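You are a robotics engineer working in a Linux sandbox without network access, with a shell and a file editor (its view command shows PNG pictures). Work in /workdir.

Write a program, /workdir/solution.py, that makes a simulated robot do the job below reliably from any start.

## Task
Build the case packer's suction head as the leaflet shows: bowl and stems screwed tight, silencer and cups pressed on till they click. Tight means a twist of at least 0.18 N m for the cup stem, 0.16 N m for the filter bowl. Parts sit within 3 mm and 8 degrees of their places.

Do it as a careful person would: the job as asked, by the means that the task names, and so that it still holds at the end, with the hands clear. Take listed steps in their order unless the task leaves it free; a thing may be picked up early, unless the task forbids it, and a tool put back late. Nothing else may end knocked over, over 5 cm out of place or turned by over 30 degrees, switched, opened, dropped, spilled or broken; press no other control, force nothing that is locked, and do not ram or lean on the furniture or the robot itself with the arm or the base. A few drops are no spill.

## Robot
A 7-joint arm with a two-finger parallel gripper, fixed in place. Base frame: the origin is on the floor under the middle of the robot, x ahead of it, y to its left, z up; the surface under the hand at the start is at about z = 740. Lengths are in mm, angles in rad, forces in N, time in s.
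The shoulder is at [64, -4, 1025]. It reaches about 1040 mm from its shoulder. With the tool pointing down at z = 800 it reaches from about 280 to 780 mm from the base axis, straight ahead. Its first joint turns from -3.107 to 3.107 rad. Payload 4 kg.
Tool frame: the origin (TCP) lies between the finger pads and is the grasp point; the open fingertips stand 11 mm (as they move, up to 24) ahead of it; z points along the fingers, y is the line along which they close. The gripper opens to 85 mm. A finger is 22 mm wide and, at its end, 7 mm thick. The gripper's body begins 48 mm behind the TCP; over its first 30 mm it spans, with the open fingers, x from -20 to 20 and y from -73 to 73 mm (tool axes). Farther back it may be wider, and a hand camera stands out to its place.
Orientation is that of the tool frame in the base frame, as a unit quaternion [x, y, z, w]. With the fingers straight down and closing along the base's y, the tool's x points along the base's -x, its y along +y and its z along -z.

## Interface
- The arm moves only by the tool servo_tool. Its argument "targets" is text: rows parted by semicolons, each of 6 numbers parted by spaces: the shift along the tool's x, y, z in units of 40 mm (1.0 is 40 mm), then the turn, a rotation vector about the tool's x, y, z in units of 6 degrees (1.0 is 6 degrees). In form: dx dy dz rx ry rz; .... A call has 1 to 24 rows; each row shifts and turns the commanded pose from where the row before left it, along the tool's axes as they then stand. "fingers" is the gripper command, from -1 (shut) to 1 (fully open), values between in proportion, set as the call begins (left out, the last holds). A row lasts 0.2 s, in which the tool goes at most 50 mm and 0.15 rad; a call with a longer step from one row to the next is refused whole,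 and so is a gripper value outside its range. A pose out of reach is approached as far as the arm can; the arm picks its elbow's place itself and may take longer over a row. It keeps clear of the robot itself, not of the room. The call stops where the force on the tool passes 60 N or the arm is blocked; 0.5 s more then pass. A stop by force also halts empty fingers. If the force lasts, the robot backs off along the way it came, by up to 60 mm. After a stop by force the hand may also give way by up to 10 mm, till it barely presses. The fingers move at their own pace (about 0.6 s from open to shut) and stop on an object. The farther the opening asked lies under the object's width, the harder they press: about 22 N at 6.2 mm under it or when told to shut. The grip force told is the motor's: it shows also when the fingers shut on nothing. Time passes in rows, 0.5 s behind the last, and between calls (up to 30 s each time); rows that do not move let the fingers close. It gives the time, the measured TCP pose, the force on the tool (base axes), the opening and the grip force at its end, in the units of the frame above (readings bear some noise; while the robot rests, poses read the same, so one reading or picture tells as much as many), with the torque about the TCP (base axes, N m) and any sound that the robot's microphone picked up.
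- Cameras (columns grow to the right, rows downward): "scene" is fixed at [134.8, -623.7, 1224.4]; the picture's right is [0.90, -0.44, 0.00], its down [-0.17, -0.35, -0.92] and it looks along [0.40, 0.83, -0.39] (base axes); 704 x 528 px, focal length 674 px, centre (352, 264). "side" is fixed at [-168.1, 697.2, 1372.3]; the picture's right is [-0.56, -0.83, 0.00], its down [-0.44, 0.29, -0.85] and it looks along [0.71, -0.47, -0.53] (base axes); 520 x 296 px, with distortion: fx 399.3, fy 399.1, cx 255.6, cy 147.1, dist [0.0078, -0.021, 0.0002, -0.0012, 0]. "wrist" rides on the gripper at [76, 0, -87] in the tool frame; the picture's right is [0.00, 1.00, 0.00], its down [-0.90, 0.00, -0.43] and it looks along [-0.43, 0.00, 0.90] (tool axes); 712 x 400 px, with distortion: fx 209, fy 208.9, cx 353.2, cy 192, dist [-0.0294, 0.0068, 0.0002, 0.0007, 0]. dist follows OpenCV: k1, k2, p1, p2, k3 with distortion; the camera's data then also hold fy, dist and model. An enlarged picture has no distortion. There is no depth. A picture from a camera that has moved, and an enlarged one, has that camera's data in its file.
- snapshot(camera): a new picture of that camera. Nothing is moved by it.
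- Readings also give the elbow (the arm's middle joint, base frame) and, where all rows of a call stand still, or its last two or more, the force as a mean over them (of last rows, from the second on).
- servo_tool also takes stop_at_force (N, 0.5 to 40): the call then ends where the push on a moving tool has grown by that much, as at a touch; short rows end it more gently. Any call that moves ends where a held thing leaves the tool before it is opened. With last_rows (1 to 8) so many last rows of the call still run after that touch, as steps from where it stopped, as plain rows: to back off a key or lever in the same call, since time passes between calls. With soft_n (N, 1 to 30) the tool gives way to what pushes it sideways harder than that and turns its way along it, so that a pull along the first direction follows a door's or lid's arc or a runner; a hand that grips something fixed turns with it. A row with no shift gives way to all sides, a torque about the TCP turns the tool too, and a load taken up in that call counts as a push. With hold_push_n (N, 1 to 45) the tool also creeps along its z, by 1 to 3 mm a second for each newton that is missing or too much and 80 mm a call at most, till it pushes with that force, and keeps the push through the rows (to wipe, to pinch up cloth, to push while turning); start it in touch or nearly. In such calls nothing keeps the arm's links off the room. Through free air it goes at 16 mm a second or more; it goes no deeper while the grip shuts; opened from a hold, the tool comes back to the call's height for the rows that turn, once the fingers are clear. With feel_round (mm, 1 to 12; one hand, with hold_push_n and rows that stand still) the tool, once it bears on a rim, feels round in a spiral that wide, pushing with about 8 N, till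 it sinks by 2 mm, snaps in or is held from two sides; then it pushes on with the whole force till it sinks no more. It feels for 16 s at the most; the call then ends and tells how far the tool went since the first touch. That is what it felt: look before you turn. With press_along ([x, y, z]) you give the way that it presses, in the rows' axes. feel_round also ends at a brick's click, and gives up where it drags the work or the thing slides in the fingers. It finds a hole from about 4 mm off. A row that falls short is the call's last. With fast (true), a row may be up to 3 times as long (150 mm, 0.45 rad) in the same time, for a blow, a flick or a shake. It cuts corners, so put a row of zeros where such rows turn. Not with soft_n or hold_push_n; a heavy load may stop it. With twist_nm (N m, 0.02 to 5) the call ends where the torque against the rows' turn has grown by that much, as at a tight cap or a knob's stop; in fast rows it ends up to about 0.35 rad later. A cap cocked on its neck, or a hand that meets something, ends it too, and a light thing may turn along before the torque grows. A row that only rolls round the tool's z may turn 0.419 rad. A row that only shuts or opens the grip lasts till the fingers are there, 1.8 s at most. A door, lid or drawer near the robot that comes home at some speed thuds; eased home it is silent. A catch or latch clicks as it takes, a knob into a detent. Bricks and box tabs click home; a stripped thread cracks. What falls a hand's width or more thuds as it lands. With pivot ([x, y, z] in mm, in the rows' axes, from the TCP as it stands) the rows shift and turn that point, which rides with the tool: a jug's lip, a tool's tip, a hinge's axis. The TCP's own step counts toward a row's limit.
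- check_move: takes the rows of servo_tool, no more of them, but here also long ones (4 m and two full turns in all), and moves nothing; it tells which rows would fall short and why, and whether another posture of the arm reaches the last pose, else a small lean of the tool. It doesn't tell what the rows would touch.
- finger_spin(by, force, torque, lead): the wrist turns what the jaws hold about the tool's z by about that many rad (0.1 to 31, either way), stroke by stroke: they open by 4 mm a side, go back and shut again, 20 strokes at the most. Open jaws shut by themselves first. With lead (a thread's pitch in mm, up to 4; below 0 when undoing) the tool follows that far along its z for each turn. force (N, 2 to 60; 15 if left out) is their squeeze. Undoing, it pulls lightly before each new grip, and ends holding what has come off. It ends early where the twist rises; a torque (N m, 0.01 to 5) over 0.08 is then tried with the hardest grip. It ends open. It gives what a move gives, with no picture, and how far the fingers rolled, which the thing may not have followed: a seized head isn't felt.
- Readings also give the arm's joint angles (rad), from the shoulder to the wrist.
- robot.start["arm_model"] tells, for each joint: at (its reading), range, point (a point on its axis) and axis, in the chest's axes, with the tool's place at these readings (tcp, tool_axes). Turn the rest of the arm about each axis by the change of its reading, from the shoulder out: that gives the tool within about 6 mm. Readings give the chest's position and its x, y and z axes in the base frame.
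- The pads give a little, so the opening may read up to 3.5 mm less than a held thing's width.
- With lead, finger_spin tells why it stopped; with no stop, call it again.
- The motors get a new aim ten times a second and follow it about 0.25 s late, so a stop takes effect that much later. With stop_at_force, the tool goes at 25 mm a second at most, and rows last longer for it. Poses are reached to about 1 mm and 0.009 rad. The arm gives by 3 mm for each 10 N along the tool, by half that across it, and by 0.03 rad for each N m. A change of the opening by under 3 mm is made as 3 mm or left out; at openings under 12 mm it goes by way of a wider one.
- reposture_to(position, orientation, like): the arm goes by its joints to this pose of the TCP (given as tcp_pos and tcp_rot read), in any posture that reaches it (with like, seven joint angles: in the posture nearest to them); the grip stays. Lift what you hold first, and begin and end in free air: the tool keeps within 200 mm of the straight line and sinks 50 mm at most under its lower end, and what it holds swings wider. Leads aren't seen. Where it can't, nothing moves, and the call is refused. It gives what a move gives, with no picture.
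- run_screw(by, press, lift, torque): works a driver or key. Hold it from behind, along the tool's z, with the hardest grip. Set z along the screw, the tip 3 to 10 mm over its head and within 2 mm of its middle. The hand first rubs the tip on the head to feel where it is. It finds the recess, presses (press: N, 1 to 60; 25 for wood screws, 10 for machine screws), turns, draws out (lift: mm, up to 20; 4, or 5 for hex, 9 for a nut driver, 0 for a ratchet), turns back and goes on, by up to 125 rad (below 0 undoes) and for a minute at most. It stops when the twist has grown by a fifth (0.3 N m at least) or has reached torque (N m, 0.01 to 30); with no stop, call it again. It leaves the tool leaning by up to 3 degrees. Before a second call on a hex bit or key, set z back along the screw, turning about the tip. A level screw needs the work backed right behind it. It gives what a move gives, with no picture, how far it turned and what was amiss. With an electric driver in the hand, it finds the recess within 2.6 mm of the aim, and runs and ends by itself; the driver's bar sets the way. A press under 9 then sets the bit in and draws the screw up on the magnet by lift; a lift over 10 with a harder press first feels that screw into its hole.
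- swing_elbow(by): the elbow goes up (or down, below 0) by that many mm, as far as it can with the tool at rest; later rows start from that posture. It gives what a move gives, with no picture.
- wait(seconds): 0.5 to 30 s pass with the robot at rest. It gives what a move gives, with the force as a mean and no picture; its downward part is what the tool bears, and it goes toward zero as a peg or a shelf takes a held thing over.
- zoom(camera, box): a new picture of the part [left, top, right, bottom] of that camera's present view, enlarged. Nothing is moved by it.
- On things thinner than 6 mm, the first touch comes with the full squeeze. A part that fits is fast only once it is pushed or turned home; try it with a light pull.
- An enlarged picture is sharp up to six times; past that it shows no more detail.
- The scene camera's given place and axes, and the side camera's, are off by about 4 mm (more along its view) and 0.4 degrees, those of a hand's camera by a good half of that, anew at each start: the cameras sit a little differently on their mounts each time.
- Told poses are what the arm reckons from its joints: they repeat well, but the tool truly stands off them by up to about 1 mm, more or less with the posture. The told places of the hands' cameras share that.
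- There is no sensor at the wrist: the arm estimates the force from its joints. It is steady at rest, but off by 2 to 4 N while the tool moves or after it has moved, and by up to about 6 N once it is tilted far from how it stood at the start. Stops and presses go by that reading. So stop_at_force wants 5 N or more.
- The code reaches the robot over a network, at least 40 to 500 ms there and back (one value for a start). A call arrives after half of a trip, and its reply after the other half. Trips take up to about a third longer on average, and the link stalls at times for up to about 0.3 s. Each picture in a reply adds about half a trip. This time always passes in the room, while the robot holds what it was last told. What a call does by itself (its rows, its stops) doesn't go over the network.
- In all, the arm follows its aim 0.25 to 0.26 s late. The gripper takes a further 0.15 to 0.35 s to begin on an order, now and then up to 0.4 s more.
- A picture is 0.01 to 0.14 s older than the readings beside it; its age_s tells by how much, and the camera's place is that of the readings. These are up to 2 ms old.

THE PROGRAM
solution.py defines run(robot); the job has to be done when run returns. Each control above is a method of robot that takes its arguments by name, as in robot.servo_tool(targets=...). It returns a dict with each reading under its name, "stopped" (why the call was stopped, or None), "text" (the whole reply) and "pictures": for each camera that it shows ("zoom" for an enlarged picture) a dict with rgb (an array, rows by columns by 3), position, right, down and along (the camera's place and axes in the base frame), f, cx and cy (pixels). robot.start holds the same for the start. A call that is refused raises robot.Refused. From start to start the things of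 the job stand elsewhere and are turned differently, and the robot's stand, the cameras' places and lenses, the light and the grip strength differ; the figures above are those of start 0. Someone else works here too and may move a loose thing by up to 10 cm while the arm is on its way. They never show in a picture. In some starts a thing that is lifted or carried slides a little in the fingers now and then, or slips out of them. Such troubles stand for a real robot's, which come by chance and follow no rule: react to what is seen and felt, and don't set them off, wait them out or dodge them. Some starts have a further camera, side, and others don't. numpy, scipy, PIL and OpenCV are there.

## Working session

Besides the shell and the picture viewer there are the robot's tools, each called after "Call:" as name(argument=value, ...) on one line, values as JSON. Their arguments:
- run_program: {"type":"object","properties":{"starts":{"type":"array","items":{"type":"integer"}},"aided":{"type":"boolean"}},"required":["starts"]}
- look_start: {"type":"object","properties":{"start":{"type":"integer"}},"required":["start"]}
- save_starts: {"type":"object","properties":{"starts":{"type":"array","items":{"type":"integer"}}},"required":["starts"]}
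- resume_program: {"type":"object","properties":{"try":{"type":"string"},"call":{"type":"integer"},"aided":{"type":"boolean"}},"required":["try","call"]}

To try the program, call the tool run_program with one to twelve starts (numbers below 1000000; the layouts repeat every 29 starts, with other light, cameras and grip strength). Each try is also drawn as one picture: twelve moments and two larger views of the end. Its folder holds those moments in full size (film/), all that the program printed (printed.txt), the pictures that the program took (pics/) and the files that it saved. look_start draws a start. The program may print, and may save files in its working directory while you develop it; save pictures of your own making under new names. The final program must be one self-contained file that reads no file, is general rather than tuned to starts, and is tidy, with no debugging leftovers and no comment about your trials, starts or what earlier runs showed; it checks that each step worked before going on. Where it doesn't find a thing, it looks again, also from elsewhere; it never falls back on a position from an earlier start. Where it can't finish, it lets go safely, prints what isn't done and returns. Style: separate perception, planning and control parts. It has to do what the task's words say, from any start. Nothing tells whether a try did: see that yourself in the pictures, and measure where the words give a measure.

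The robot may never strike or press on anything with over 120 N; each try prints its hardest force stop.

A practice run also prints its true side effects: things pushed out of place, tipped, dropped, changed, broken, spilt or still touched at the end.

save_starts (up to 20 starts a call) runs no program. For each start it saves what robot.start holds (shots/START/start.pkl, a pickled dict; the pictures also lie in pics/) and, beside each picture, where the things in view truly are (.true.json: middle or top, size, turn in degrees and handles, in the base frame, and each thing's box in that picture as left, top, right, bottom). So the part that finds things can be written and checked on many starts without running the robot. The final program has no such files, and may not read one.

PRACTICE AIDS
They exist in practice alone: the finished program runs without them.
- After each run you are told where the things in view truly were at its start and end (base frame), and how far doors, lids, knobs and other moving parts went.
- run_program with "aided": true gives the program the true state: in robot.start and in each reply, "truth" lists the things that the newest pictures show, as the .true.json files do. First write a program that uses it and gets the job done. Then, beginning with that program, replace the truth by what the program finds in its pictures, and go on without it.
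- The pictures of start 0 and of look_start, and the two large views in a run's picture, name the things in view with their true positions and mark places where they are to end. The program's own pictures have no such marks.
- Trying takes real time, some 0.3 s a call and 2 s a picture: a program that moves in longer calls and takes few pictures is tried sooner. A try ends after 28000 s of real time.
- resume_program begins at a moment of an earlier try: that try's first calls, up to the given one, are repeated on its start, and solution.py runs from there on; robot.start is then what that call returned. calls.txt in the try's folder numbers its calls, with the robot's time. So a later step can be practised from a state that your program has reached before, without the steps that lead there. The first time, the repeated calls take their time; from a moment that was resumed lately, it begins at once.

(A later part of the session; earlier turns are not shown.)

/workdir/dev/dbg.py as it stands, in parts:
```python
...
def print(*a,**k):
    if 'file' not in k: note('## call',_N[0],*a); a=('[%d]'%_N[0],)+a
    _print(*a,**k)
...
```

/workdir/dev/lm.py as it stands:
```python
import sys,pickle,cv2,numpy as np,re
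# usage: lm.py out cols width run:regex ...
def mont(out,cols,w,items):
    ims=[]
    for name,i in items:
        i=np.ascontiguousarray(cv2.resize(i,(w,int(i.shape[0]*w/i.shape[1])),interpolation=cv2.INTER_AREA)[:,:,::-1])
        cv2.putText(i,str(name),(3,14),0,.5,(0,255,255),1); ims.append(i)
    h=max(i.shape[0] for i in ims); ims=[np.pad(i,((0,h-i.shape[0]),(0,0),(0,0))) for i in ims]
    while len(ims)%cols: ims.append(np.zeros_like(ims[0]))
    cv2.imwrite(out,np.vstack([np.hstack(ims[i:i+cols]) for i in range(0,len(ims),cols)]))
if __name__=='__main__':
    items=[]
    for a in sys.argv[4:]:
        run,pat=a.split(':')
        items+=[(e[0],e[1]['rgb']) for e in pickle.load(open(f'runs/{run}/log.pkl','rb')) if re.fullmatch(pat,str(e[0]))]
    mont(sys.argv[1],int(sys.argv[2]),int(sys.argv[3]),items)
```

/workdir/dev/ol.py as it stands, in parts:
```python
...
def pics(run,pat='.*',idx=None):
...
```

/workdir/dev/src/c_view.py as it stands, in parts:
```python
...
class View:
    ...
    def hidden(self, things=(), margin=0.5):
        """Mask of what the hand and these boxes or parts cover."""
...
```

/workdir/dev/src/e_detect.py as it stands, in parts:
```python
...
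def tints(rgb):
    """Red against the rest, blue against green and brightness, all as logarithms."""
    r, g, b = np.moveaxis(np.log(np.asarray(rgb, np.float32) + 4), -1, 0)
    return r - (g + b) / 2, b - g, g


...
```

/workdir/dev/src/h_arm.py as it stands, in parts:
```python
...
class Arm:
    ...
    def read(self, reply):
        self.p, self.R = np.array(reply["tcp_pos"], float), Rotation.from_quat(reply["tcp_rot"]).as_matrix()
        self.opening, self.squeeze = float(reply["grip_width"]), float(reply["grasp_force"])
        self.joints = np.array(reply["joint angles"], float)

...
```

```bash
cd /workdir; cat dev/src/f_room.py; cat dev/src/i_job.py
```

```text
MAP_CELL = 4.0
MAP_XY = np.stack(np.meshgrid(*[np.arange(-1160.0, 1160.0, MAP_CELL)] * 2, indexing="ij"), -1)


def map_cells(z):
    return np.dstack([MAP_XY, np.full(MAP_XY.shape[:2], z)])


def free_map(looks, z):
    """For cells at that height: 1 where a view sees the table through them, -1 where none does, 0 out of sight."""
    cells = map_cells(z)
    free, seen = np.zeros(cells.shape[:2]), np.zeros(cells.shape[:2], bool)
    for view, colours in looks:
        pixels = view.project(cells)
        offset = cells - view.origin
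        usable = in_sight(view, pixels, colours.hand) & (norm(offset[..., :2]) < -1.7 * offset[..., 2])
        free = np.maximum(free, usable * view.lookup(colours.table.astype(np.float32), pixels))
        seen |= usable
    return ((2 * free - 1) * seen).astype(np.float32)


def table_direction(looks):
    """The mean azimuth of the table round the arm's base, as far as the views show it."""
    near = (free_map(looks, TABLE_Z) > 0.5) & (np.abs(norm(MAP_XY) - 500.0) < 120.0)
    x, y = MAP_XY[near].sum(0)
    return np.arctan2(y, x)


def best_placement(image, template, yaws, allowed):
    """Where and how turned a template, a function of its own (x, y), matches a map best."""
    offsets = np.arange(-64, 65) * MAP_CELL
    grid = np.stack(np.meshgrid(offsets, offsets, indexing="ij"), -1)
    results = []
    for yaw in yaws:
        kernel = template(*np.moveaxis(grid @ rot_z(yaw)[:2, :2], -1, 0)).astype(np.float32)
        score = np.where(allowed, cv2.filter2D(image, -1, kernel, borderType=cv2.BORDER_CONSTANT), -np.inf)
        cell = np.unravel_index(np.argmax(score), score.shape)
        results.append((score[cell], yaw, MAP_XY[cell].copy()))
    return max(results, key=lambda result: result[0])


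def weighed(inside, outside):
    return (outside / outside.sum() - inside / inside.sum()) / 2


def find_plate(looks):
    """The plate to a few mm, either way round, or None."""
    def template(x, y):
        beyond = np.maximum(np.abs(x) - PLATE_HALF[0], np.abs(y) - PLATE_HALF[1])
        return weighed((beyond < 0) & (beyond > -24), (beyond > 0) & (beyond < 24))

    score, yaw, xy = best_placement(free_map(looks, PLATE_Z), template, np.radians(np.arange(0, 180, 3)),
                                    norm(MAP_XY) < 850)
    return Plate(xy, yaw) if score > 0.6 else None


def find_leaflet(ground, plate, facing):
    """The leaning board and its stand as boxes."""
    def template(x, y):
        beyond = np.maximum(-x, np.abs(y) - LEAFLET_HALF_WIDTH)
        return weighed((beyond < 0) & (x < 28), (beyond > 0) & (beyond < 28) & (x < 28))

    off_plate = norm(MAP_XY - plate.xy)
    score, yaw, xy = best_placement(ground, template, facing + np.radians(np.arange(-50, 51, 1.5)),
                                    (off_plate > 100) & (off_plate < 450))
    if score < 0.5:
        return []
    foot, lean = np.array([*xy, TABLE_Z]), rot_z(yaw) @ rot_y(LEAFLET_LEAN)
    half = np.array([30.0, LEAFLET_HALF_WIDTH + 4, LEAFLET_HEIGHT / np.cos(LEAFLET_LEAN) / 2])
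    return [Box(foot + lean @ (half * (1, 0, 1) - (3, 0, 0)), lean, half),
            Box.level(xy + 110 * heading(yaw)[:2], yaw, (110, half[1]), TABLE_Z, TABLE_Z + 12),
            Box.level(xy + 150 * heading(yaw)[:2], yaw, (70, half[1]), TABLE_Z, TABLE_Z + 160)]


def find_clutter(ground, known):
    """Boxes round whatever else is large and stands on the table, and the table's outline."""
    top = cv2.morphologyEx((ground > 0.5).astype(np.uint8), cv2.MORPH_OPEN, np.ones((7, 7), np.uint8))
    _, labels, stats, _ = cv2.connectedComponentsWithStats(top)
    hull = cv2.convexHull(cv2.findNonZero((labels == 1 + np.argmax(stats[1:, 4])).astype(np.uint8)))
    taken = cv2.morphologyEx((ground < 0.5).astype(np.uint8), cv2.MORPH_CLOSE, np.ones((5, 5), np.uint8))
    over_table = cv2.dilate(cv2.fillConvexPoly(np.zeros_like(top), hull, 1), np.ones((19, 19), np.uint8))
    taken &= over_table & (ground != 0)
    cells = map_cells(TABLE_Z + 5)
    for box in known:
        taken &= box.distance(cells) > 45
    bulk = cv2.morphologyEx(taken, cv2.MORPH_OPEN, np.ones((19, 19), np.uint8), borderValue=0)
    count, labels = cv2.connectedComponents(bulk)
    boxes = []
    for label in range(1, count):
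        region = (cv2.dilate((labels == label).astype(np.uint8), np.ones((17, 17), np.uint8)) & taken) > 0
        xy, size, degrees = cv2.minAreaRect(cells[region][:, :2].astype(np.float32))
        boxes.append(Box.level(xy, np.radians(degrees), np.divide(size, 2) + 5, TABLE_Z, TABLE_Z + 100))
    return boxes, np.ascontiguousarray(cells[hull[:, 0, 1], hull[:, 0, 0], :2], np.float32)


def plate_outline(plate, view, fittings):
    """Points and tangents of the fittings and of the plate's edges that stand against the table."""
    pieces = [outline(fitting, view)[:2] for fitting in fittings]
    eye = rot_z(-plate.yaw) @ (view.origin - plate.point((0.0, 0.0)))
    for axis in (0, 1):
        for side in (-1, 1):
            if side * eye[axis] < PLATE_HALF[axis]:
                edge = np.full((70, 3), -0.6)
                edge[:, axis] = side * PLATE_HALF[axis]
                edge[:, 1 - axis] = np.linspace(-1, 1, 70) * (PLATE_HALF[1 - axis] - 4)
                pieces.append((plate.point((0.0, 0.0)) + edge @ rot_z(plate.yaw).T,
                               np.tile(rot_z(plate.yaw)[:, 1 - axis], (70, 1))))
    return (np.vstack(column) for column in zip(*pieces))


def adjust_plate(views, plate, fittings, reaches, mount=None, covered=()):
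    """Fits the plate to the edges in the views and, if a mount is given, the camera's mount too.

    Returns the plate, the mount and the share of the plate's outline that lies on edges.
    """
    edges = [Edges(view) for view in views]
    hidden = [view.hidden(covered, 2.5) for view in views]
    state = np.r_[np.zeros(3), np.zeros(6) if mount is None else mount]
    stiffness = np.r_[0.05, 0.05, 0.05, np.full(6, 0.1 if mount is not None else 1e3)]
    base = plate.point((0.0, 0.0))

    def placed(points, x):
        return base + np.array([x[0], x[1], 0.0]) + (points - base) @ rot_z(x[2] / 100).T

    def current(x):
        if mount is not None:
            for view in views:
                view.remount(x[3:])
        return Plate(plate.xy + x[:2], plate.yaw + x[2] / 100)

    def misses(x):
        current(x)
        return np.concatenate([dot(view.project(placed(points, x)) - targets, normals) * weights
                               for view, points, targets, normals, weights in marks])

    for reach in reaches:
        now, marks = current(state), []
        bare = [f for f in now.fittings if f.kind in fittings and reach < 2.5]
        for view, finder, mask in zip(views, edges, hidden):
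            points, tangents = plate_outline(now, view, bare)
            pixels, normals = image_normals(view, points, tangents)
            keep = in_sight(view, pixels, mask)
            if keep.sum() >= 20:
                scale = view.scale(points[keep].mean(0))
                offsets, strength = finder.nearest(pixels[keep], normals[keep], max(reach * scale, 1.5))
                unmoved = base + (points[keep] - now.point((0.0, 0.0))) @ rot_z(state[2] / 100)
                marks.append((view, unmoved, pixels[keep] + offsets[:, None] * normals[keep], normals[keep],
                              (0.01 + strength ** 2) / scale))
        if not marks:
            return plate, mount, 0.0
        state = least_squares(lambda x: np.r_[misses(x), stiffness * x], state, loss="soft_l1", f_scale=0.1).x
    weights = np.concatenate([mark[4] * mark[0].scale(base) for mark in marks])
    return current(state), state[3:], np.mean((weights > 0.16) & (np.abs(misses(state)) < 0.5 * weights))


def collar_end_first(views, plate):
    """The plate turned so that its collar is where the views show one."""
    def match(candidate):
        collar = Part.standing(COLLAR, candidate.point(POST))
        return sum(fit_resting(view, collar, 2.0, view.hidden()).match for view in views)

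    return max((plate, Plate(plate.xy, plate.yaw + np.pi)), key=match)


def site_offset(view, room, below, held):
    """How far a view shows the parts at a site to be from where they are thought to be."""
    mark = next((part for part in below if part.kind is STEM), below[-1])
    if mark.kind is not STEM:
        plate, _, match = adjust_plate([view], room.plate, (STUD, COLLAR, PIN), (1.6, 1.0, 0.6),
                                       covered=[held] + room.mounted)
        site = rot_z(-room.plate.yaw) @ (mark.foot - room.plate.point((0.0, 0.0)))
        offset = plate.point(site[:2]) - room.plate.point(site[:2])
        if match > GOOD_MATCH and norm(offset) < 3.0:
            return offset
    fit = fit_resting(view, mark, 3.0, view.hidden([held] + below[below.index(mark) + 1:], 1.0))
    offset = fit.part.middle - mark.middle
    return offset if fit.match > (FAIR_MATCH if norm(offset) < 3.0 else SURE_MATCH) else STILL


# ======================================================================================
# The job
# ======================================================================================


@dataclass(frozen=True)
class Step:
    """One part to be mounted. Heights are those of its foot over the plate."""
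    kind: Kind
    site: tuple
    entry: float        # where it first can meet what takes it
    rest: float         # where it comes to rest by itself
    seat: float         # where it ends
    pitch: float = 0.0  # of its thread
    clicks: bool = False

    @property
    def play(self):
        """How far over its resting height the part still counts as being on."""
        return max(2.0, 0.3 * (self.entry - self.rest))


STEPS = ([Step(ELEMENT, POST, 20.0, 0.0, 0.0),
          Step(BOWL, POST, 8.0, 6.5, 0.6, pitch=2.0),
          Step(SILENCER, NIPPLE, 20.0, 6.5, 6.0, clicks=True)]
         + [Step(RING, stud, 18.0, 0.0, 0.0) for stud in STUDS]
         + [Step(STEM, stud, 18.0, 14.3, 8.0, pitch=1.5) for stud in STUDS]
         + [Step(STRAINER, stud, 58.0, 49.8, 49.8) for stud in STUDS]
         + [Step(CUP, stud, 58.0, 45.7, 44.5, clicks=True) for stud in STUDS])
TIGHTENING_TORQUES = (0.3, 0.3, 0.3, 0.25, 0.25, 0.22)
PRESSING_FORCES = (12.0, 22.0, 33.0)
TRIES_PER_STEP = 8
CROOKED = np.radians(5.5)


class Job:
    def __init__(self, robot):
        self.arm = Arm(robot)
        self.room = None
        self.held = None            # the part in the hand, in the tool's frame
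        self.sag = 0.0              # how much lower than that it may hang
        self.site_error = STILL     # where the present site was last seen, against the plate's model
        self.searches_made = 0      # for the present step's part
        self.shunned = []
        self.done = []

    # ---- getting to know the table ---------------------------------------------------

    def survey(self):
        """Finds the plate, the furniture and the parts, and calibrates the camera on the plate."""
        self.arm.unwind(easy_yaw(self.arm.p))
        facing = self.face_table()
        looks = self.overview(PLAIN_ARCS, facing)
        for arcs in (STAGGERED_ARCS, PLAIN_ARCS):
            looks += self.overview(arcs, facing)
            plate = find_plate(looks)
            if plate:
                ground = free_map(looks, TABLE_Z)
                leaflet = find_leaflet(ground, plate, facing)
                clutter, table = find_clutter(ground, plate.boxes + leaflet)
                self.room = Room(plate, leaflet + clutter, table, facing)
                if self.calibrate():
                    for view, _ in looks:
                        view.remount(self.arm.mount)
                    return self.update_parts(looks)
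        raise Setback("the plate was not found")

    def face_table(self):
        """The azimuth of the table's middle, found by turning from where the hand is toward where more of it shows."""
        facing, looks = np.arctan2(self.arm.p[1], self.arm.p[0]), []
        for _ in range(6):
            looks += self.overview(ONE_VIEW, facing)
            before, facing = facing, table_direction(looks)
            if abs(wrap(facing - before)) < 0.06:
                break
        return facing

    def overview(self, arcs, facing):
        """Wide views from high over the table."""
        looks = []
        for pose in survey_poses(arcs, facing, self.arm.pose):
            self.arm.follow(sweep(self.arm.pose, pose), fingers=1.0)
            view = self.arm.look()
            looks.append((view, Colours(view)))
            if self.arm.miss(pose)[0] > 40:
                self.arm.untwist()
        return looks

    def view_plate(self, poses):
        views = []
        for pose in poses:
            self.travel(pose, tolerance=10.0, opening=WIDE_OPEN)
            views.append(self.arm.look_at(self.room.plate.slab.corners(14.0)))
        return views

    def calibrate(self):
        """Refines the plate's place and the camera's mount together; tells whether they fit."""
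        views = self.view_plate(calibration_poses(self.room.plate))
        plate, mount, _ = adjust_plate(views, self.room.plate, (), (9, 6, 3, 1.5), self.arm.mount)
        plate = collar_end_first(views, plate)
        plate, mount, match = adjust_plate(views, plate, (STUD, COLLAR, PIN), (1.2, 0.8, 0.6), mount)
        if match > 0.5:
            self.room.plate, self.arm.mount = plate, mount
        return match > 0.5

    def update_parts(self, looks):
        self.room.loose = loose_parts(looks, self.room)

    def look_from(self, poses):
        looks = []
        for pose in poses:
            self.travel(pose, tolerance=10.0, opening=WIDE_OPEN)
            view = self.arm.look()
            looks.append((view, Colours(view)))
        self.update_parts(looks)

    def look_around(self, point):
        self.look_from(plan_looks(self.room, point))

    def search_table(self, arcs, turn=0.0):
        self.look_from(survey_poses(arcs, self.room.facing + turn, self.arm.pose))

    def search_plate(self, kind):
        """Looks for a part that has fallen on the plate."""
        part = find_on_plate(self.view_plate(calibration_poses(self.room.plate)[:4]), self.room, kind)
        if part:
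            self.room.add(part)

    def missing(self, kind):
        """How many more parts of that kind are needed than are known to lie about."""
        return kind.count - sum(thing.kind is kind for thing in self.done + self.room.loose)

    def easiest(self, kind):
        """The way to take the easiest known part of that kind, the surest sightings first; or None."""
        wanted = kind.count - sum(step.kind is kind for step in self.done)
        parts = [part for part in self.room.loose if part.kind is kind]
        return (plan_fetch(self.room, parts[:wanted], self.arm.pose, self.shunned)
                or plan_fetch(self.room, parts[wanted:], self.arm.pose, self.shunned))

    def choose(self, kind):
        """The way to take a part of that kind; while there is none, goes on with the next of its searches."""
< truncated lines 321-360 >
....choose(kind))
            if pick is None:
                continue
            steady = self.take(pick)
            if steady and pick.part.kind is kind and pick.ready_to_mount:
                return
            self.set_down(pick.lean)
        raise Setback(f"no {kind.name} could be taken")

    def close_in(self, pick):
        """Brings the hand before the part and looks; returns the pick for the part as it is, if that will do."""
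        room, part = self.room, pick.part
        self.travel(pick.standoff, opening=pick.opening)
        view = self.arm.look_at(part.bounds(11.0))
        seen = find_resting(view, part, view.hidden(room.in_front_of(part, view.origin), 1.5))
        room.remove(part)
        if seen is None:
            self.look_around(part.middle)
            if any(norm(other.middle - part.middle) < 6 for other in room.loose):
                self.shunned.append(pick.grasp)
            return None
        pick = adapted(room, pick, seen)
        if pick is None:
            room.add(seen)
        return pick

    def reach(self, pick):
        """Puts the open fingers round the part."""
        arm, grasp = self.arm, pick.grasp
        way_in = (grasp.p - arm.p) @ grasp.R[:, 2]
        if not arm.creep([grasp.backed(way_in - 3), grasp]):
            arm.follow([pick.standoff], 25.0)
            self.shunned.append(grasp)
            raise Setback("the fingers met something")

    def grasp(self, pick, lightly=False):
        """Closes the fingers on the part."""
        arm = self.arm
        self.reach(pick)
        if lightly:
            arm.grip_lightly(LIGHT_GRIP)
        else:
            arm.grip(0.0)
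        if not (arm.grips and -HANDLING[pick.part.kind].give < arm.opening - pick.width < 3.0):
            arm.release(pick.opening)
            arm.follow([pick.standoff], 25.0)
            raise Setback(f"the fingers did not close on the {pick.part.kind.name}")
        self.held, self.sag, arm.holding = centred(pick.part.into(arm.pose), pick.endwise), 0.0, True

    def take(self, pick):
        """Grips the part and lifts it; tells whether it sits in the fingers as it was gripped."""
        self.grasp(pick, lightly=pick.part.kind.soft and pick.ready_to_mount)
        self.arm.follow([pick.standoff], 25.0)
        return self.measure_held()

    def measure_held(self, view=None):
        """Updates how the part sits in the fingers; tells whether it has stayed in place."""
        view = view or self.arm.look_at(self.held.out_of(self.arm.pose).bounds(10.0))
        part, moved = fit_held(view, self.held.out_of(view.pose))
        self.held = part.into(view.pose)
        if moved:
            self.sag = MAX_SAG
        return not moved

    def hover(self, lean):
        """Brings the held part over a free spot of the table; returns the pose that rests it there."""
        arm = self.arm
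        for _ in range(2):
            lean = squared_up(self.held, lean)
            pose = plan_set_down(self.room, self.held, arm.opening, lean, arm.pose, self.shunned)
            if pose is None:
                raise Setback("there is no free spot on the table")
            self.travel(pose.shifted((HOVER + self.sag) * UP))
            if self.measure_held() or abs(squared_up(self.held, lean) - lean) < 0.05:
                break
        return pose.shifted((TABLE_Z - self.held.out_of(pose).bottom) * UP)

    def set_down(self, lean):
        """Rests the held part on the table and lets go; tries a second spot if it meets something early."""
        arm = self.arm
        if self.held.kind.soft:
            arm.grip(0.0)
        for last_try in (False, True):
            pose = self.hover(lean)
            arm.holding = False
            if arm.creep([pose.shifted((8 + self.sag) * UP)]):
                arm.feel_along([pose.shifted(-18 * UP)], step=1.2)
            elif not last_try and arm.grips:
                self.shunned.append(pose)
                arm.holding = True
                arm.follow([pose.shifted((HOVER + MAX_SAG) * UP)], 25.0)
                continue
            return self.let_go()

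    def let_go(self):
        """Opens the fingers on a part that rests and draws them clear of it."""
        arm, held = self.arm, self.held
        self.held = None
        self.room.add(settled(held.out_of(arm.pose)))
        arm.release(max(arm.opening, 2 * held.kind.radius) + 12)
        arm.follow([arm.pose.backed(fingertip(arm.opening) - held.bounds(0.0)[:, 2].min() + 12)], 25.0)

    # ---- mounting --------------------------------------------------------------------

    def mount(self, step):
        """Takes a part to its place and makes it fast."""
        self.fetch(step.kind)
        pose = self.align(step)
        if step.kind.soft:
            self.slip_on(step, pose)
            if not self.finish(step, nudges=4):
                raise Setback(f"the {step.kind.name} did not go on")
        else:
            self.insert(step, pose)
            self.fasten(step)

    def fasten(self, step):
        if step.pitch:
            self.screw(step)
        elif step.clicks:
            self.click(step)
        self.confirm(step)

    def seated(self, step):
        return Part.standing(step.kind, self.room.plate.point(step.site, step.seat))

    def top_of_site(self, step):
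        """The height over the plate of the highest thing at the step's site."""
        return max(part.top[2] for part in self.room.at_site(self.seated(step).foot)) - PLATE_Z

    def mounting_pose(self, step, held):
        pose = plan_mount(self.room, self.seated(step), held, 2 * step.kind.radius + 10)
        if pose is None:
            raise Failure(f"the {step.kind.name}'s place is out of reach")
        return pose

    def align(self, step):
        """Holds the part over its place, measures both and returns the tool's pose for the seated part."""
        arm, room, seated = self.arm, self.room, self.seated(step)
        pose, below = self.mounting_pose(step, self.held), room.at_site(seated.foot)
        self.travel(within_reach(pose.shifted((self.top_of_site(step) + 2 * step.kind.radius + 16 - step.seat) * UP)))
        view = arm.look_at(np.vstack([self.held.out_of(arm.pose).bounds(6.0)] + [part.bounds(14.0) for part in below]))
        if not self.measure_held(view):
            raise Setback(f"the {step.kind.name} has moved in the fingers")
        self.site_error = site_offset(view, room, below, self.held.out_of(view.pose))
        return pose.shifted(seated.foot + self.site_error - self.held.out_of(pose).foot)

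    def foot_height(self):
        return self.held.out_of(self.arm.pose).foot[2] - PLATE_Z

    def lower(self, step, pose, to):
        """Lowers the held part onto its site till it meets something or its foot is at that height."""
        def at(height):
            return pose.shifted((height - step.seat) * UP)

        top = self.top_of_site(step)
        if self.arm.creep([within_reach(at(top + 16)), at(top + 8)]):
            self.arm.feel_along([at(top + 5), at(to)])

    def give_up_site(self, step):
        """Lifts the held part off its site again."""
        arm = self.arm
        arm.follow([arm.pose.shifted(max(self.top_of_site(step) + 15 - self.foot_height(), 10.0) * UP)], 4.0)
        return Setback(f"the {step.kind.name} did not go home")

    def insert(self, step, pose):
        """Lowers the held part until it rests where it should."""
        def is_on():
            return self.foot_height() < step.rest + step.play

        arm = self.arm
        self.lower(step, pose, step.rest - 2.0)
        if step.rest + step.play / 2 < self.foot_height() < self.top_of_site(step) + 3:
            arm.press(8.0, 1.0, feel_round=3.0)
            if not is_on():
                arm.feel_along([arm.pose.at_height(pose.p[2] + step.rest - 2.0 - step.seat)])
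        if not is_on():
            raise self.give_up_site(step)

    def slip_on(self, step, pose):
        """Sets a lightly held part on what takes it, the fingers sliding along it if it sticks, and lets it sink."""
        self.arm.holding = False
        self.lower(step, pose, step.rest)
        if self.foot_height() > step.entry + 1.5:
            self.arm.holding = True
            raise self.give_up_site(step)
        self.held = None
        self.arm.release(2 * step.kind.radius + 3)
        self.arm.wait(1.0)

    def screw(self, step):
        """Turns the part until the twist has risen to the torque."""
        arm, yaw = self.arm, self.arm.pose.yaw
        self.held = None
        for torque in TIGHTENING_TORQUES:
            tight = arm.spin(step.pitch, torque)
            arm.unwind(yaw)
            if tight:
                return
            if arm.shut:
                break
        raise Setback(f"the {step.kind.name} did not come tight")

    def click(self, step):
        """Presses the part on until it clicks."""
        arm = self.arm
        for force in PRESSING_FORCES:
            if not arm.latched:
                arm.press(force, 1.6, soft_n=2.0)
        if not arm.latched:
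            if step.kind.soft:
                arm.grip(LIGHT_GRIP - 2)
            raise self.give_up_site(step)

    def examine(self, step, rise):
        """The step's part as it stands on its site, up to `rise` over its seat; None if it is not there."""
        seated = self.seated(step).shifted(self.site_error)
        view = self.arm.look_at(np.vstack([seated.bounds(8.0), seated.shifted(rise * UP).bounds(8.0)]))
        hidden = view.hidden(margin=1.5)
        fit = fit_on_site(view, seated, rise, hidden)
        is_there = fit.match > GOOD_MATCH and norm((fit.part.foot - seated.foot)[:2]) < 4.5
        return fit.part if is_there and has_its_colour(view, fit.part, hidden) else None

    def is_down(self, step, part):
        return self.stands_under(part, step.seat + (2.0 if step.pitch else 4.0))

    def is_on(self, step, part):
        return self.stands_under(part, step.rest + step.play)

    @staticmethod
    def stands_under(part, height):
        return part is not None and part.foot[2] - PLATE_Z < height and part.axis[2] > np.cos(CROOKED)

    def confirm(self, step):
        """Lets go, draws back and looks whether the part sits at its place."""
        arm = self.arm
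        self.held = None
        arm.release(2 * step.kind.radius + 9)
        arm.follow([arm.pose.at_height(self.seated(step).top[2] + 45)], 25.0)
        if not self.is_down(step, self.examine(step, 8.0)):
            raise Setback(f"the {step.kind.name} is not at its place")

    # ---- going on with a part that has been let go -----------------------------------

    def revisit(self, step, nudges):
        """Looks at the step's site with the empty hand; returns the part that stands there, if any."""
        seated, rise = self.seated(step), self.top_of_site(step) - step.seat
        pose = self.mounting_pose(step, seated.into(Pick(seated, 0.0, 0.0, 0.0).grasp))
        self.travel(within_reach(pose.at_height(seated.top[2] + rise + 45)), opening=2 * step.kind.radius + 20)
        part = self.examine(step, rise)
        while nudges and not self.is_on(step, part) and self.nudge(step):
            part, nudges = self.examine(step, rise), nudges - 1
        return part

    def nudge(self, step):
        """Closes the fingers loosely round the site from another side, which rights a part that hangs there crooked."""
        arm = self.arm
        resting = self.seated(step).shifted(self.site_error + (step.rest - step.seat) * UP)
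        pick = plan_nudge(self.room, resting, arm.pose.yaw)
        if pick is None:
            return False
        above = within_reach(pick.grasp.at_height(arm.p[2]))
        self.travel(above, opening=pick.opening)
        if arm.creep([pick.grasp]):
            arm.grip(2 * step.kind.radius + 1.5)
            arm.wait(0.5)
            arm.grip(2 * step.kind.radius + 20)
        arm.follow([above], 25.0)
        return True

    def finish(self, step, nudges):
        """Makes fast what stands on the step's site; tells whether the right part was there."""
        part = self.revisit(step, nudges)
        if not self.is_on(step, part):
            if part is not None:
                self.room.add(part)
            return False
        if step.pitch or (step.clicks and not self.arm.latched):
            seated = self.seated(step).shifted(self.site_error)
            resting = seated.shifted((part.foot[2] - seated.foot[2]) * UP)
            self.grasp(Pick(resting, self.arm.pose.yaw, 0.0, 0.0, slack=14.0))
            self.fasten(step)
        return True

    def resume(self, step):
        """After a setback: empties the hand, finds out where the part is and goes on from there."""
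        arm, room, place = self.arm, self.room, self.arm.p
        arm.wait(2.0)
        lost = not (arm.holding and arm.grips)
        if lost:
            self.held, arm.holding = None, False
        else:
            self.sag = MAX_SAG
            self.set_down(0.0)
        at_plate, at_site = room.plate.covers(place, 60.0), norm((place - self.seated(step).foot)[:2]) < 25
        if at_plate and self.finish(step, nudges=2 if at_site and (lost or step.kind.soft) else 0):
            return
        if lost:
            self.look_around(place)
            if at_plate and self.missing(step.kind) > 0:
                self.search_plate(step.kind)
        self.mount(step)

    # ---- the whole job ---------------------------------------------------------------

    def work_through(self, step):
        self.arm.sounds.clear()
        self.site_error, self.searches_made = STILL, 0
        for attempt in [self.mount] + [self.resume] * (TRIES_PER_STEP - 1):
            try:
                attempt(step)
            except Setback as setback:
                print(f"Setback: {setback}.")
            else:
                self.room.mounted.append(self.seated(step))
                self.done.append(step)
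                return
        raise Failure(f"the {step.kind.name} could not be mounted")

    def run(self):
        try:
            self.survey()
            for step in STEPS:
                self.work_through(step)
        except (Setback, Failure) as reason:
            print(f"Stopped: {reason}.")
        self.withdraw()
        undone = [step.kind.name for step in STEPS[len(self.done):]]
        print("Not mounted: " + ", ".join(undone) + "." if undone else "The suction head is built.")

    def withdraw(self):
        """Puts down what is held and takes the hand away."""
        try:
            if self.arm.holding and self.arm.grips:
                self.set_down(0.0)
            self.arm.holding = False
            self.arm.follow([self.arm.pose.at_height(max(self.arm.p[2], 940.0))])
            self.arm.follow([within_reach(self.arm.pose.at_height(1000.0), 560.0)])
        except Setback as setback:
            print(f"While withdrawing: {setback}.")


def run(robot):
    Job(robot).run()
```

```bash
cd /workdir; cat dev/ol.py dev/dbg.py; cat /tmp/t8.py; cat /tmp/t_face.py; cat dev/bench.py
```

```text
# offline loader: exec the program's sections
import sys,pickle,glob,json,re,time; sys.path.insert(0,'/workdir/dev')
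for _f in sorted(glob.glob('/workdir/dev/src/*.py')): exec(compile(open(_f).read(),_f,'exec'))
from lm import mont
np.set_printoptions(precision=2,suppress=True,linewidth=170)
def pose_of(p,R):
    yaw=np.arctan2(-R[0,1],R[1,1]); z=R[:,2]; return Pose(np.array(p,float),yaw,np.arctan2(z@heading(yaw),-z[2]))
def views(run,pat='.*',mount=np.zeros(6)):
    out=[]
    for e in pickle.load(open(glob.glob(f'/workdir/runs/{run}*/log.pkl')[0],'rb')):
        if re.fullmatch(pat,str(e[0])):
            v=View(e[1],pose_of(e[2],e[3]),e[4],mount); v.name=e[0]; out.append(v)
    return out
def edge(im,mask,c=(255,255,0)):
    im=im.copy(); m=mask.astype('u1'); im[cv2.dilate(m,np.ones((3,3)))>m]=c; return im
def dots(im,uv,c=(255,255,0),r=.8):
    for u in np.reshape(uv,(-1,2)):
        if abs(u).max()<3000: cv2.circle(im,tuple((u*16).astype(int).tolist()),int(r*16),c,-1,cv2.LINE_AA,4)
    return im
KIT=(ELEMENT, BOWL, SILENCER, RING, STEM, STRAINER, CUP)
KINDS={k.name:k for k in KIT+(STUD,COLLAR,PIN,HEX_NIPPLE)}
def rundir(run): return sorted(glob.glob(f'/workdir/runs/{run}*'))[0]
@lru_cache(None)
def bias(run):
    P=pickle.load(open(rundir(run)+'/pics.pkl','rb'))
    if 'bias' in P[0]: return P[0]['bias']
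    if int(run[:3])<20: return 0
    st=pickle.load(open('/workdir/shots/%s/start.pkl'%rundir(run).split('start')[-1],'rb'))
    return np.array(st['pictures']['wrist']['position'])-st['tcp_pos']-Rotation.from_quat(st['tcp_rot']).as_matrix()@CAMERA_IN_TOOL
def pics(run,pat='.*',idx=None):
    out=[]
    for i,e in enumerate(pickle.load(open(rundir(run)+'/pics.pkl','rb'))):
        if (idx is None or i in idx) and re.search(pat,e['name']):
            pic=dict(e['pic']); pic['rgb']=cv2.imdecode(pic['rgb'],1); pic['position']=np.array(pic['position'])-bias(run)
            v=View(pic,pose_of(e['p'],e['R']),e['w'],e['mount']); v.name='%d c%d %s'%(i,e['n'],e['name'][8:30]); v.e=e; v.i=i
            v.fits=[(Part(KINDS[f[0]],f[2],f[3]),Part(KINDS[f[0]],f[4],f[5]),f[6],f[1]) for f in e['fits']]
            out.append(v)
    return out
def room_of(run):
    d=pickle.load(open(rundir(run)+'/room.pkl','rb'))
    return Room(Plate(*d['plate']),[Box(*b) for b in d['furniture']],d['table'],d.get('facing',0.0)),d['mount']
def overlay(v,parts,im=None,c=(255,255,0),r=.8):
    im=v.rgb.copy() if im is None else im
    for p in parts: dots(im,v.project(outline(p,v)[0]),c,r)
    return im
def crop(v,im,pts,m=20,k=None):
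    uv=v.project(pts); lo=np.maximum(uv.min(0)-m,0).astype(int); hi=np.minimum(uv.max(0)+m,v.size).astype(int)
    return im[lo[1]:hi[1],lo[0]:hi[0]]

# ---------------- development only ----------------
import pickle, time, traceback
_L=open('log.txt','w'); _PICS=[]; _T0=time.time(); _N=[0]
np.set_printoptions(precision=2,suppress=True,linewidth=200)
def note(*a): print(*a,file=_L); _L.flush()
def _brief(r):
    t=r['text'].split('\n')
    s=' | '.join(l[:150] for l in t if not l.startswith(('elbow','chest','joints allow','tcp_rot','mean','picture','truth')))
    for x,y in (('contact_force','F'),('wrist_torque','T'),('tcp_pos: ',''),('grip_width','w'),('grasp_force','g'),('clock: ',''),('joint angles','q')): s=s.replace(x,y)
    return s
_call=Arm.call
def _logged(self,tool,**k):
    import inspect
    who='<'.join(f.function for f in inspect.stack(0)[1:7] if f.function not in('run_rows','follow','_w','work_through','run','mount','_v','look_at','look','<module>','_run_code','feel_along','<genexpr>','<lambda>'))
    _N[0]+=1
    try: r=_call(self,tool,**k)
    except Setback as e: note(_N[0],tool,who,'REFUSED',e); raise
    if 'tcp_pos' in r: self.reply=r
    a={x:(round(y,2) if isinstance(y,float) else y) for x,y in k.items() if x not in('targets','camera','like','orientation','position')}
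    if 'targets' in k: a['n']=k['targets'].count(';')+1
    if tool in('zoom','snapshot'):
        pic=dict(next(iter(r['pictures'].values()))); pic['rgb']=cv2.imencode('.png',pic['rgb'])[1]
        _PICS.append(dict(name=who,pic=pic,p=self.pose.p,R=self.R,w=self.opening,mount=self.mount.copy(),bias=self.camera_bias,truth=r.get('truth'),fits=[],n=_N[0]))
        note(_N[0],tool,who,'pic',len(_PICS)-1,r.get('heard') or '')
    else: note(_N[0],tool[:5],who,a,_brief(r))
    return r
Arm.call=_logged
_fit=fit_part
def fit_part(view,part,freedoms,hidden):
    f=_fit(view,part,freedoms,hidden)
    d=f.part.middle-part.middle
    note('   fit',part.kind.name,len(freedoms),'at',f.part.middle,'d_tool',view.pose.R.T@d,'turn %.1f match %.2f seen %.2f'%(np.degrees(np.arccos(np.clip(f.part.axis@part.axis,-1,1))),f.match,f.seen))
    _PICS[-1]['fits'].append((part.kind.name,len(freedoms),part.middle,part.axis,f.part.middle,f.part.axis,f.match))
    return f
def _wrap(owner,name,show):
    g=getattr(owner,name) if owner else globals()[name]
    def _w(*a,**k):
        t=time.time(); r=g(*a,**k); note('  ',name,show(r,*a),'(%.1fs)'%(time.time()-t)); return r
    setattr(owner,name,_w) if owner else globals().__setitem__(name,_w)
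_pt=lambda p:'%s %s %s'%(p.kind.name.split()[-1],p.middle.round(),'up' if p.upright else 'yaw%.0f'%np.degrees(p.yaw) if p.lies else 'INV')
_wrap(None,'adjust_plate',lambda r,*a:(r[0].xy,round(np.degrees(r[0].yaw),2),r[1] if len(a[0])>1 else '',round(r[2],2)))
_wrap(None,'table_direction',lambda r,*a:round(np.degrees(r)))
_wrap(None,'site_offset',lambda r,*a:r)
_wrap(Job,'update_parts',lambda r,s,*a:'; '.join(map(_pt,s.room.loose)))
_wrap(Job,'choose',lambda k,*a:'%s roll %.0f tilt %.0f lean %.0f end %d slack %d aside %d'%(_pt(k.part),np.degrees(roll_of(k.grasp)),np.degrees(k.tilt),np.degrees(k.lean),k.endwise,k.slack,k.aside))
_wrap(Job,'measure_held',lambda r,s,*a:'%s held %s %s'%(r,s.held.middle,s.held.axis))
_wrap(Job,'examine',lambda r,s,st,*a:r and 'rise %.1f'%(r.foot[2]-PLATE_Z-st.seat))
_wrap(None,'find_on_plate',lambda r,*a:r and _pt(r))
_wrap(Job,'lower',lambda r,s,*a:'foot %.1f'%s.foot_height())
_wrap(Job,'nudge',lambda r,s,*a:r)
_wrap(Job,'work_through',lambda r,s,st:'DONE %s %s t=%.0f real=%.0f'%(st.kind.name,st.site,s.arm.reply['clock'],time.time()-_T0))
_print=print
def print(*a,**k):
    if 'file' not in k: note('## call',_N[0],*a); a=('[%d]'%_N[0],)+a
    _print(*a,**k)
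def run(robot):
    if 'wrist' not in robot.start.get('pictures',{}) or robot.start.get('clock',1)>0:
        r=robot.wait(seconds=1.0); r['pictures']=robot.snapshot(camera='wrist')['pictures']; robot.start=r
    job=Job(robot)
    try: (globals().get('experiment') or Job.run)(job)
    except Exception: print(traceback.format_exc()[-900:])
    finally:
        pickle.dump(_PICS,open('pics.pkl','wb'))
        if job.room: pickle.dump(dict(plate=(job.room.plate.xy,job.room.plate.yaw),mount=job.arm.mount,furniture=[(b.middle,b.R,b.half) for b in job.room.furniture],table=job.room.table,facing=job.room.facing),open('room.pkl','wb'))
        _print('real %.0f s, cpu %.0f s'%(time.time()-_T0,time.process_time()))
exec(open('/workdir/dev/ol.py').read())
run=sys.argv[1]
vs=[v for v in pics(run,'overview') if 'face_table' not in v.e['name']]
looks=[(v,Colours(v)) for v in vs]
m=free_map(looks,PLATE_Z); g=free_map(looks,TABLE_Z)
def template(x, y):
    beyond = np.maximum(np.abs(x) - PLATE_HALF[0], np.abs(y) - PLATE_HALF[1])
    return weighed((beyond < 0) & (beyond > -24), (beyond > 0) & (beyond < 24))
print(best_placement(m, template, np.radians(np.arange(0, 180, 3)),norm(MAP_XY) < 850))
sh=lambda m:np.dstack([((m+1)*120).astype('u1')[::-1,::-1][:270]]*3)
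row=np.hstack([sh(m),sh(g)])
ims=[]
for i in (2,3,7,8):
    v,c=looks[i]; ims.append(cv2.resize(np.hstack([v.rgb,np.dstack([(c.table.astype('f4')*255).astype('u1')]*3)]),(1160,326)))
cv2.imwrite('/tmp/m.png',np.vstack([row]+ims[:3])[...,::-1])
exec(open('/workdir/dev/ol.py').read())
from multiprocessing import Pool
def one(run):
    vs=pics(run,'overview')
    for v in vs: v.remount(np.zeros(6))
    looks=[(v,Colours(v)) for v in vs]
    t=time.time()
    f5=np.degrees(table_direction(looks[:5])); f2=np.degrees(table_direction([looks[1],looks[3]])); fa=np.degrees(table_direction(looks))
    plate=find_plate(looks); ground=free_map(looks,TABLE_Z); lf=find_leaflet(ground,plate,0.0); cl,table=find_clutter(ground,plate.boxes+lf)
    room,_=room_of(run)
    im=np.dstack([((ground+1)*120).astype('u1')]*3).copy()
    cv2.polylines(im,[((table+1160)/4).astype(np.int32)[:,::-1]],True,(255,0,0),2)
    cv2.polylines(im,[((room.table+1160)/4).astype(np.int32)[:,::-1]],True,(0,255,0),1)
    for b in lf+cl: cv2.polylines(im,[cv2.convexHull(((b.corners()[:,:2]+1160)/4).astype(np.int32)[:,::-1].copy())],True,(0,0,255),1)
    return '%s f5 %.0f f2 %.0f all %.0f plate %s / %s furn %d/%d table x %s y %s | old x %s y %s  %.1fs'%(run,f5,f2,fa,plate.xy,room.plate.xy.round(),len(lf+cl),len(room.furniture),[table[:,0].min(),table[:,0].max()],[table[:,1].min(),table[:,1].max()],[room.table[:,0].min(),room.table[:,0].max()],[room.table[:,1].min(),room.table[:,1].max()],time.time()-t),im[::-1,::-1][:400]
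if __name__=='__main__':
    runs=sorted(d.split('/')[-2] for d in glob.glob('/workdir/runs/03[01]*/pics.pkl'))
    R=Pool(4).map(one,runs,1)
    for s,_ in R: print(s.replace('np.float32',''))
    ims=[im for _,im in R]
    ims+= [np.zeros_like(ims[0])]*(-len(ims)%4)
    cv2.imwrite('/tmp/m.png',cv2.resize(np.vstack([np.hstack(ims[i:i+4]) for i in range(0,len(ims),4)])[...,::-1],None,fx=.6,fy=.6,interpolation=cv2.INTER_AREA))
# bench.py out.pkl [patch.py]: sightings of the first survey in every logged run
exec(open('/workdir/dev/ol.py').read())
from multiprocessing import Pool
if len(sys.argv)>2: exec(open(sys.argv[2]).read())
T=pickle.load(open('/workdir/dev/truth.pkl','rb'))
def one(run):
    room,mount=room_of(run); truth=T[int(run.split('start')[1])%29]
    vs=pics(run,'^look<overview|overview'); vs=[v for v in vs if 'face_table' not in v.e['name']][:27]
    per=[]
    for v in vs:
        v.remount(mount); c=Colours(v); hidden=c.hand|v.hidden(room.fixed,3.5)
        per.append((v,hidden,[s for s in detect(v,c,hidden) if room.on_table(s.part.middle,10)]))
    parts=merge_sightings(per)
    name=lambda p:p.kind.name.split()[-1]
    rec=[]
    for k,p in truth:
        kind=next(x for x in KIT if x.name.endswith(k)); part=Part.standing(kind,np.array([*p,TABLE_Z]))
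        q=[max([s.quality for s in f if name(s.part)==k and norm(s.part.middle[:2]-p)<14],default=0) for v,h,f in per if shows(v,h,part)]
        rec.append((k,p,q,any(name(x)==k and norm(x.middle[:2]-p)<10 for x in parts)))
    ph=[(name(x),x.middle[:2].round(),i) for i,x in enumerate(parts) if not any(name(x)==k and norm(x.middle[:2]-p)<10 for k,p in truth)]
    return run,rec,ph
if __name__=='__main__':
    runs=sorted(d.split('/')[-2] for p in('027','029','030','031','034') for d in glob.glob(f'/workdir/runs/{p}*/pics.pkl'))
    pickle.dump(Pool(2).map(one,runs,1),open(sys.argv[1],'wb'))
```

```bash
cd /workdir; sed -n 138,185p dev/src/i_job.py; cat > /tmp/t9.py <<'EOF'
exec(open('/workdir/dev/ol.py').read())
from multiprocessing import Pool
def one(run):
    vs=[v for v in pics(run,'overview') if 'face_table' not in v.e['name']][:10]
    out=[]
    for v in vs[2:8:5]:
        rgb=cv2.GaussianBlur(v.rgb.astype(np.float32), (0, 0), 0.7)
        warm, cool, light = tints(rgb)
        hand, fingers = v.hidden(margin=2.5) | ~v.valid, v.hidden(margin=-3.0) & v.valid
        neutral = np.median(warm[fingers]), np.median(cool[fingers])
        tinted = ~hand & (warm < neutral[0] - 0.14) & (np.abs(cool - neutral[1]) < 0.22)
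        t=[np.median(x[tinted]) for x in (warm,cool,light)]
        out.append('n %.2f %.2f tab %.2f %.2f rgb %s fing %s tinted %.2f clip %.3f'%(*neutral,t[0]-neutral[0],t[1]-neutral[1],np.median(v.rgb[tinted],0),np.median(v.rgb[fingers],0),tinted.mean(),(v.rgb.max(2)>=250).mean()))
    return run+' '+out[0]
if __name__=='__main__':
    runs=sorted(d.split('/')[-2] for p in('030','031','034','035') for d in glob.glob(f'/workdir/runs/{p}*/pics.pkl'))
    for s in Pool(2).map(one,runs,1): print(s)
EOF
python3 /tmp/t9.py
```

```text
                or plan_fetch(self.room, parts[wanted:], self.arm.pose, self.shunned))

    def choose(self, kind):
        """The way to take a part of that kind; while there is none, goes on with the next of its searches."""
        searches = [lambda: self.search_table(STAGGERED_ARCS), self.shunned.clear, lambda: self.search_plate(kind),
                    lambda: self.search_table(PLAIN_ARCS, 0.25), lambda: self.search_table(PLAIN_ARCS, -0.25)]
        pick, limit = self.easiest(kind), self.searches_made + 2 * len(searches)
        while pick is None:
            if self.searches_made == limit:
                raise Failure(f"no {kind.name} was found within reach")
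            searches[self.searches_made % len(searches)]()
            self.searches_made += 1
            pick = self.easiest(kind)
        return pick

    # ---- moving parts about ----------------------------------------------------------

    def travel(self, goal, tolerance=3.0, opening=None):
        arm = self.arm
        options = {} if opening is None else {"fingers": finger_command(opening)}
        lowest = self.held and self.held.shifted(np.array([0.0, 0.0, self.sag]))
        for last_try in (False, True):
            route = plan_route(self.room, arm.pose, goal, max(opening or 0.0, arm.opening), lowest)
            try:
                return arm.travel(route, tolerance, **options)
            except OutOfReach:
                if last_try:
                    self.shunned.append(goal)
                    raise
                self.straighten()

    def straighten(self):
        """Takes the hand up and toward the base, where the arm has room to get back into its plain posture."""
        arm = self.arm
        high = within_reach(arm.pose.at_height(max(arm.p[2], 960.0)), 660.0)
        arm.follow([high] + sweep(high, within_reach(Pose(high.p, easy_yaw(high.p)), 520.0)))
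        arm.untwist()

    def fetch(self, kind):
        """Ends with a part of that kind upright in the hand, taken straight from above."""
        for _ in range(8):
            if self.arm.wrist_flipped:
                self.straighten()
            pick = self.close_in(self.choose(kind))
            if pick is None:
                continue
            steady = self.take(pick)
            if steady and pick.part.kind is kind and pick.ready_to_mount:
030_start46 n 0.09 -0.05 tab -0.29 0.05 rgb [132. 164. 163.] fing [61. 57. 54.] tinted 0.51 clip 0.014
030_start58 n 0.07 -0.04 tab -0.30 0.05 rgb [ 99. 126. 126.] fing [37. 36. 34.] tinted 0.51 clip 0.000
030_start59 n -0.05 0.01 tab -0.26 0.04 rgb [123. 165. 174.] fing [40. 42. 43.] tinted 0.54 clip 0.000
030_start60 n 0.05 -0.03 tab -0.29 0.04 rgb [126. 159. 162.] fing [41. 39. 38.] tinted 0.53 clip 0.006
030_start61 n -0.06 0.03 tab -0.27 0.03 rgb [139. 187. 200.] fing [49. 52. 54.] tinted 0.51 clip 0.044
030_start62 n 0.03 -0.02 tab -0.30 0.05 rgb [ 80. 105. 108.] fing [36. 35. 34.] tinted 0.56 clip 0.000
030_start63 n 0.09 -0.06 tab -0.28 0.05 rgb [145. 179. 177.] fing [39. 37. 34.] tinted 0.51 clip 0.027
030_start64 n 0.09 -0.08 tab -0.31 0.07 rgb [ 96. 122. 120.] fing [38. 35. 32.] tinted 0.56 clip 0.002
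030_start65 n -0.04 0.01 tab -0.30 0.05 rgb [ 95. 132. 141.] fing [40. 41. 41.] tinted 0.52 clip 0.000
030_start66 n -0.00 0.03 tab -0.29 0.04 rgb [119. 157. 167.] fing [46. 46. 47.] tinted 0.55 clip 0.003
030_start67 n 0.03 -0.04 tab -0.31 0.06 rgb [108. 143. 146.] fing [44. 43. 41.] tinted 0.54 clip 0.011
030_start68 n -0.07 0.06 tab -0.29 0.03 rgb [ 88. 124. 135.] fing [37. 39. 41.] tinted 0.55 clip 0.017
031_start45 n -0.12 0.05 tab -0.26 0.04 rgb [105. 149. 163.] fing [32. 35. 38.] tinted 0.54 clip 0.000
031_start60 n 0.05 -0.03 tab -0.29 0.04 rgb [126. 159. 162.] fing [42. 40. 39.] tinted 0.53 clip 0.006
031_start61 n -0.06 0.03 tab -0.27 0.03 rgb [139. 188. 201.] fing [49. 51. 53.] tinted 0.51 clip 0.042
031_start62 n 0.03 -0.02 tab -0.30 0.05 rgb [ 80. 105. 108.] fing [36. 35. 34.] tinted 0.56 clip 0.000
031_start69 n -0.06 -0.00 tab -0.29 0.06 rgb [110. 154. 164.] fing [45. 48. 48.] tinted 0.55 clip 0.011
031_start70 n 0.07 -0.07 tab -0.31 0.05 rgb [ 88. 114. 111.] fing [39. 37. 34.] tinted 0.55 clip 0.000
031_start71 n 0.01 -0.00 tab -0.29 0.03 rgb [ 99. 132. 135.] fing [44. 44. 44.] tinted 0.54 clip 0.006
031_start72 n 0.09 -0.09 tab -0.30 0.05 rgb [115. 145. 140.] fing [36. 34. 31.] tinted 0.56 clip 0.008
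031_start73 n 0.08 -0.05 tab -0.31 0.06 rgb [ 94. 120. 121.] fing [38. 36. 34.] tinted 0.54 clip 0.000
031_start74 n 0.04 -0.03 tab -0.29 0.04 rgb [121. 158. 159.] fing [51. 50. 48.] tinted 0.53 clip 0.012
031_start76 n 0.08 -0.06 tab -0.30 0.04 rgb [103. 133. 129.] fing [44. 42. 39.] tinted 0.52 clip 0.005
031_start77 n -0.10 0.01 tab -0.28 0.03 rgb [ 99. 145. 151.] fing [47. 52. 52.] tinted 0.54 clip 0.003
034_start26 n -0.03 -0.04 tab -0.28 0.04 rgb [108. 150. 151.] fing [55. 57. 55.] tinted 0.53 clip 0.010
034_start27 n 0.07 -0.10 tab -0.29 0.06 rgb [128. 165. 158.] fing [40. 39. 35.] tinted 0.53 clip 0.004
034_start28 n -0.13 0.06 tab -0.23 0.03 rgb [136. 187. 206.] fing [39. 43. 46.] tinted 0.51 clip 0.000
034_start49 n 0.08 -0.10 tab -0.31 0.07 rgb [118. 152. 147.] fing [50. 48. 43.] tinted 0.52 clip 0.017
034_start50 n 0.07 -0.07 tab -0.29 0.06 rgb [131. 166. 165.] fing [41. 40. 37.] tinted 0.52 clip 0.031
034_start51 n -0.07 0.04 tab -0.27 0.04 rgb [113. 154. 167.] fing [33. 36. 37.] tinted 0.54 clip 0.014
034_start52 n -0.04 -0.04 tab -0.27 0.05 rgb [126. 171. 173.] fing [38. 41. 40.] tinted 0.52 clip 0.000
034_start53 n -0.07 0.02 tab -0.26 0.04 rgb [139. 187. 198.] fing [38. 41. 41.] tinted 0.55 clip 0.027
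034_start54 n 0.06 -0.03 tab -0.28 0.04 rgb [146. 181. 184.] fing [46. 44. 42.] tinted 0.55 clip 0.031
034_start55 n 0.07 -0.08 tab -0.31 0.08 rgb [109. 142. 141.] fing [43. 42. 38.] tinted 0.53 clip 0.004
034_start56 n 0.05 -0.05 tab -0.31 0.07 rgb [121. 158. 161.] fing [48. 47. 44.] tinted 0.53 clip 0.014
034_start57 n -0.01 0.01 tab -0.30 0.05 rgb [ 96. 128. 135.] fing [32. 33. 33.] tinted 0.51 clip 0.000
035_start100 n -0.07 0.02 tab -0.27 0.04 rgb [122. 167. 179.] fing [38. 41. 42.] tinted 0.54 clip 0.003
035_start101 n -0.08 0.03 tab -0.27 0.04 rgb [112. 154. 166.] fing [37. 39. 40.] tinted 0.56 clip 0.021
035_start105 n 0.41 -0.23 tab -0.34 0.09 rgb [168. 169. 146.] fing [57. 42. 32.] tinted 0.55 clip 0.040
035_start106 n 0.02 -0.00 tab -0.28 0.04 rgb [127. 163. 169.] fing [43. 42. 42.] tinted 0.54 clip 0.000
035_start84 n 0.04 -0.08 tab -0.32 0.07 rgb [106. 142. 140.] fing [41. 40. 37.] tinted 0.53 clip 0.010
035_start86 n 0.03 -0.01 tab -0.28 0.03 rgb [107. 138. 141.] fing [53. 52. 52.] tinted 0.51 clip 0.010
035_start89 n -0.01 0.01 tab -0.27 0.04 rgb [110. 144. 152.] fing [35. 35. 35.] tinted 0.54 clip 0.000
035_start90 n -0.03 -0.00 tab -0.29 0.03 rgb [125. 170. 175.] fing [50. 51. 51.] tinted 0.50 clip 0.026
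035_start92 n 0.05 -0.05 tab -0.29 0.05 rgb [121. 154. 154.] fing [36. 35. 33.] tinted 0.52 clip 0.025
035_start95 n 0.05 -0.02 tab -0.26 0.04 rgb [144. 178. 181.] fing [47. 46. 45.] tinted 0.55 clip 0.001
035_start96 n -0.07 0.05 tab -0.26 0.03 rgb [141. 189. 207.] fing [40. 42. 44.] tinted 0.53 clip 0.026
035_start99 n -0.06 0.09 tab -0.30 0.03 rgb [ 94. 129. 146.] fing [37. 37. 40.] tinted 0.55 clip 0.022
```

```bash
cd /workdir; python3 /tmp/t8.py 035_start105
```

```text
(np.float32(0.36759812), np.float64(1.6755160819145565), array([148.,  40.]))
```

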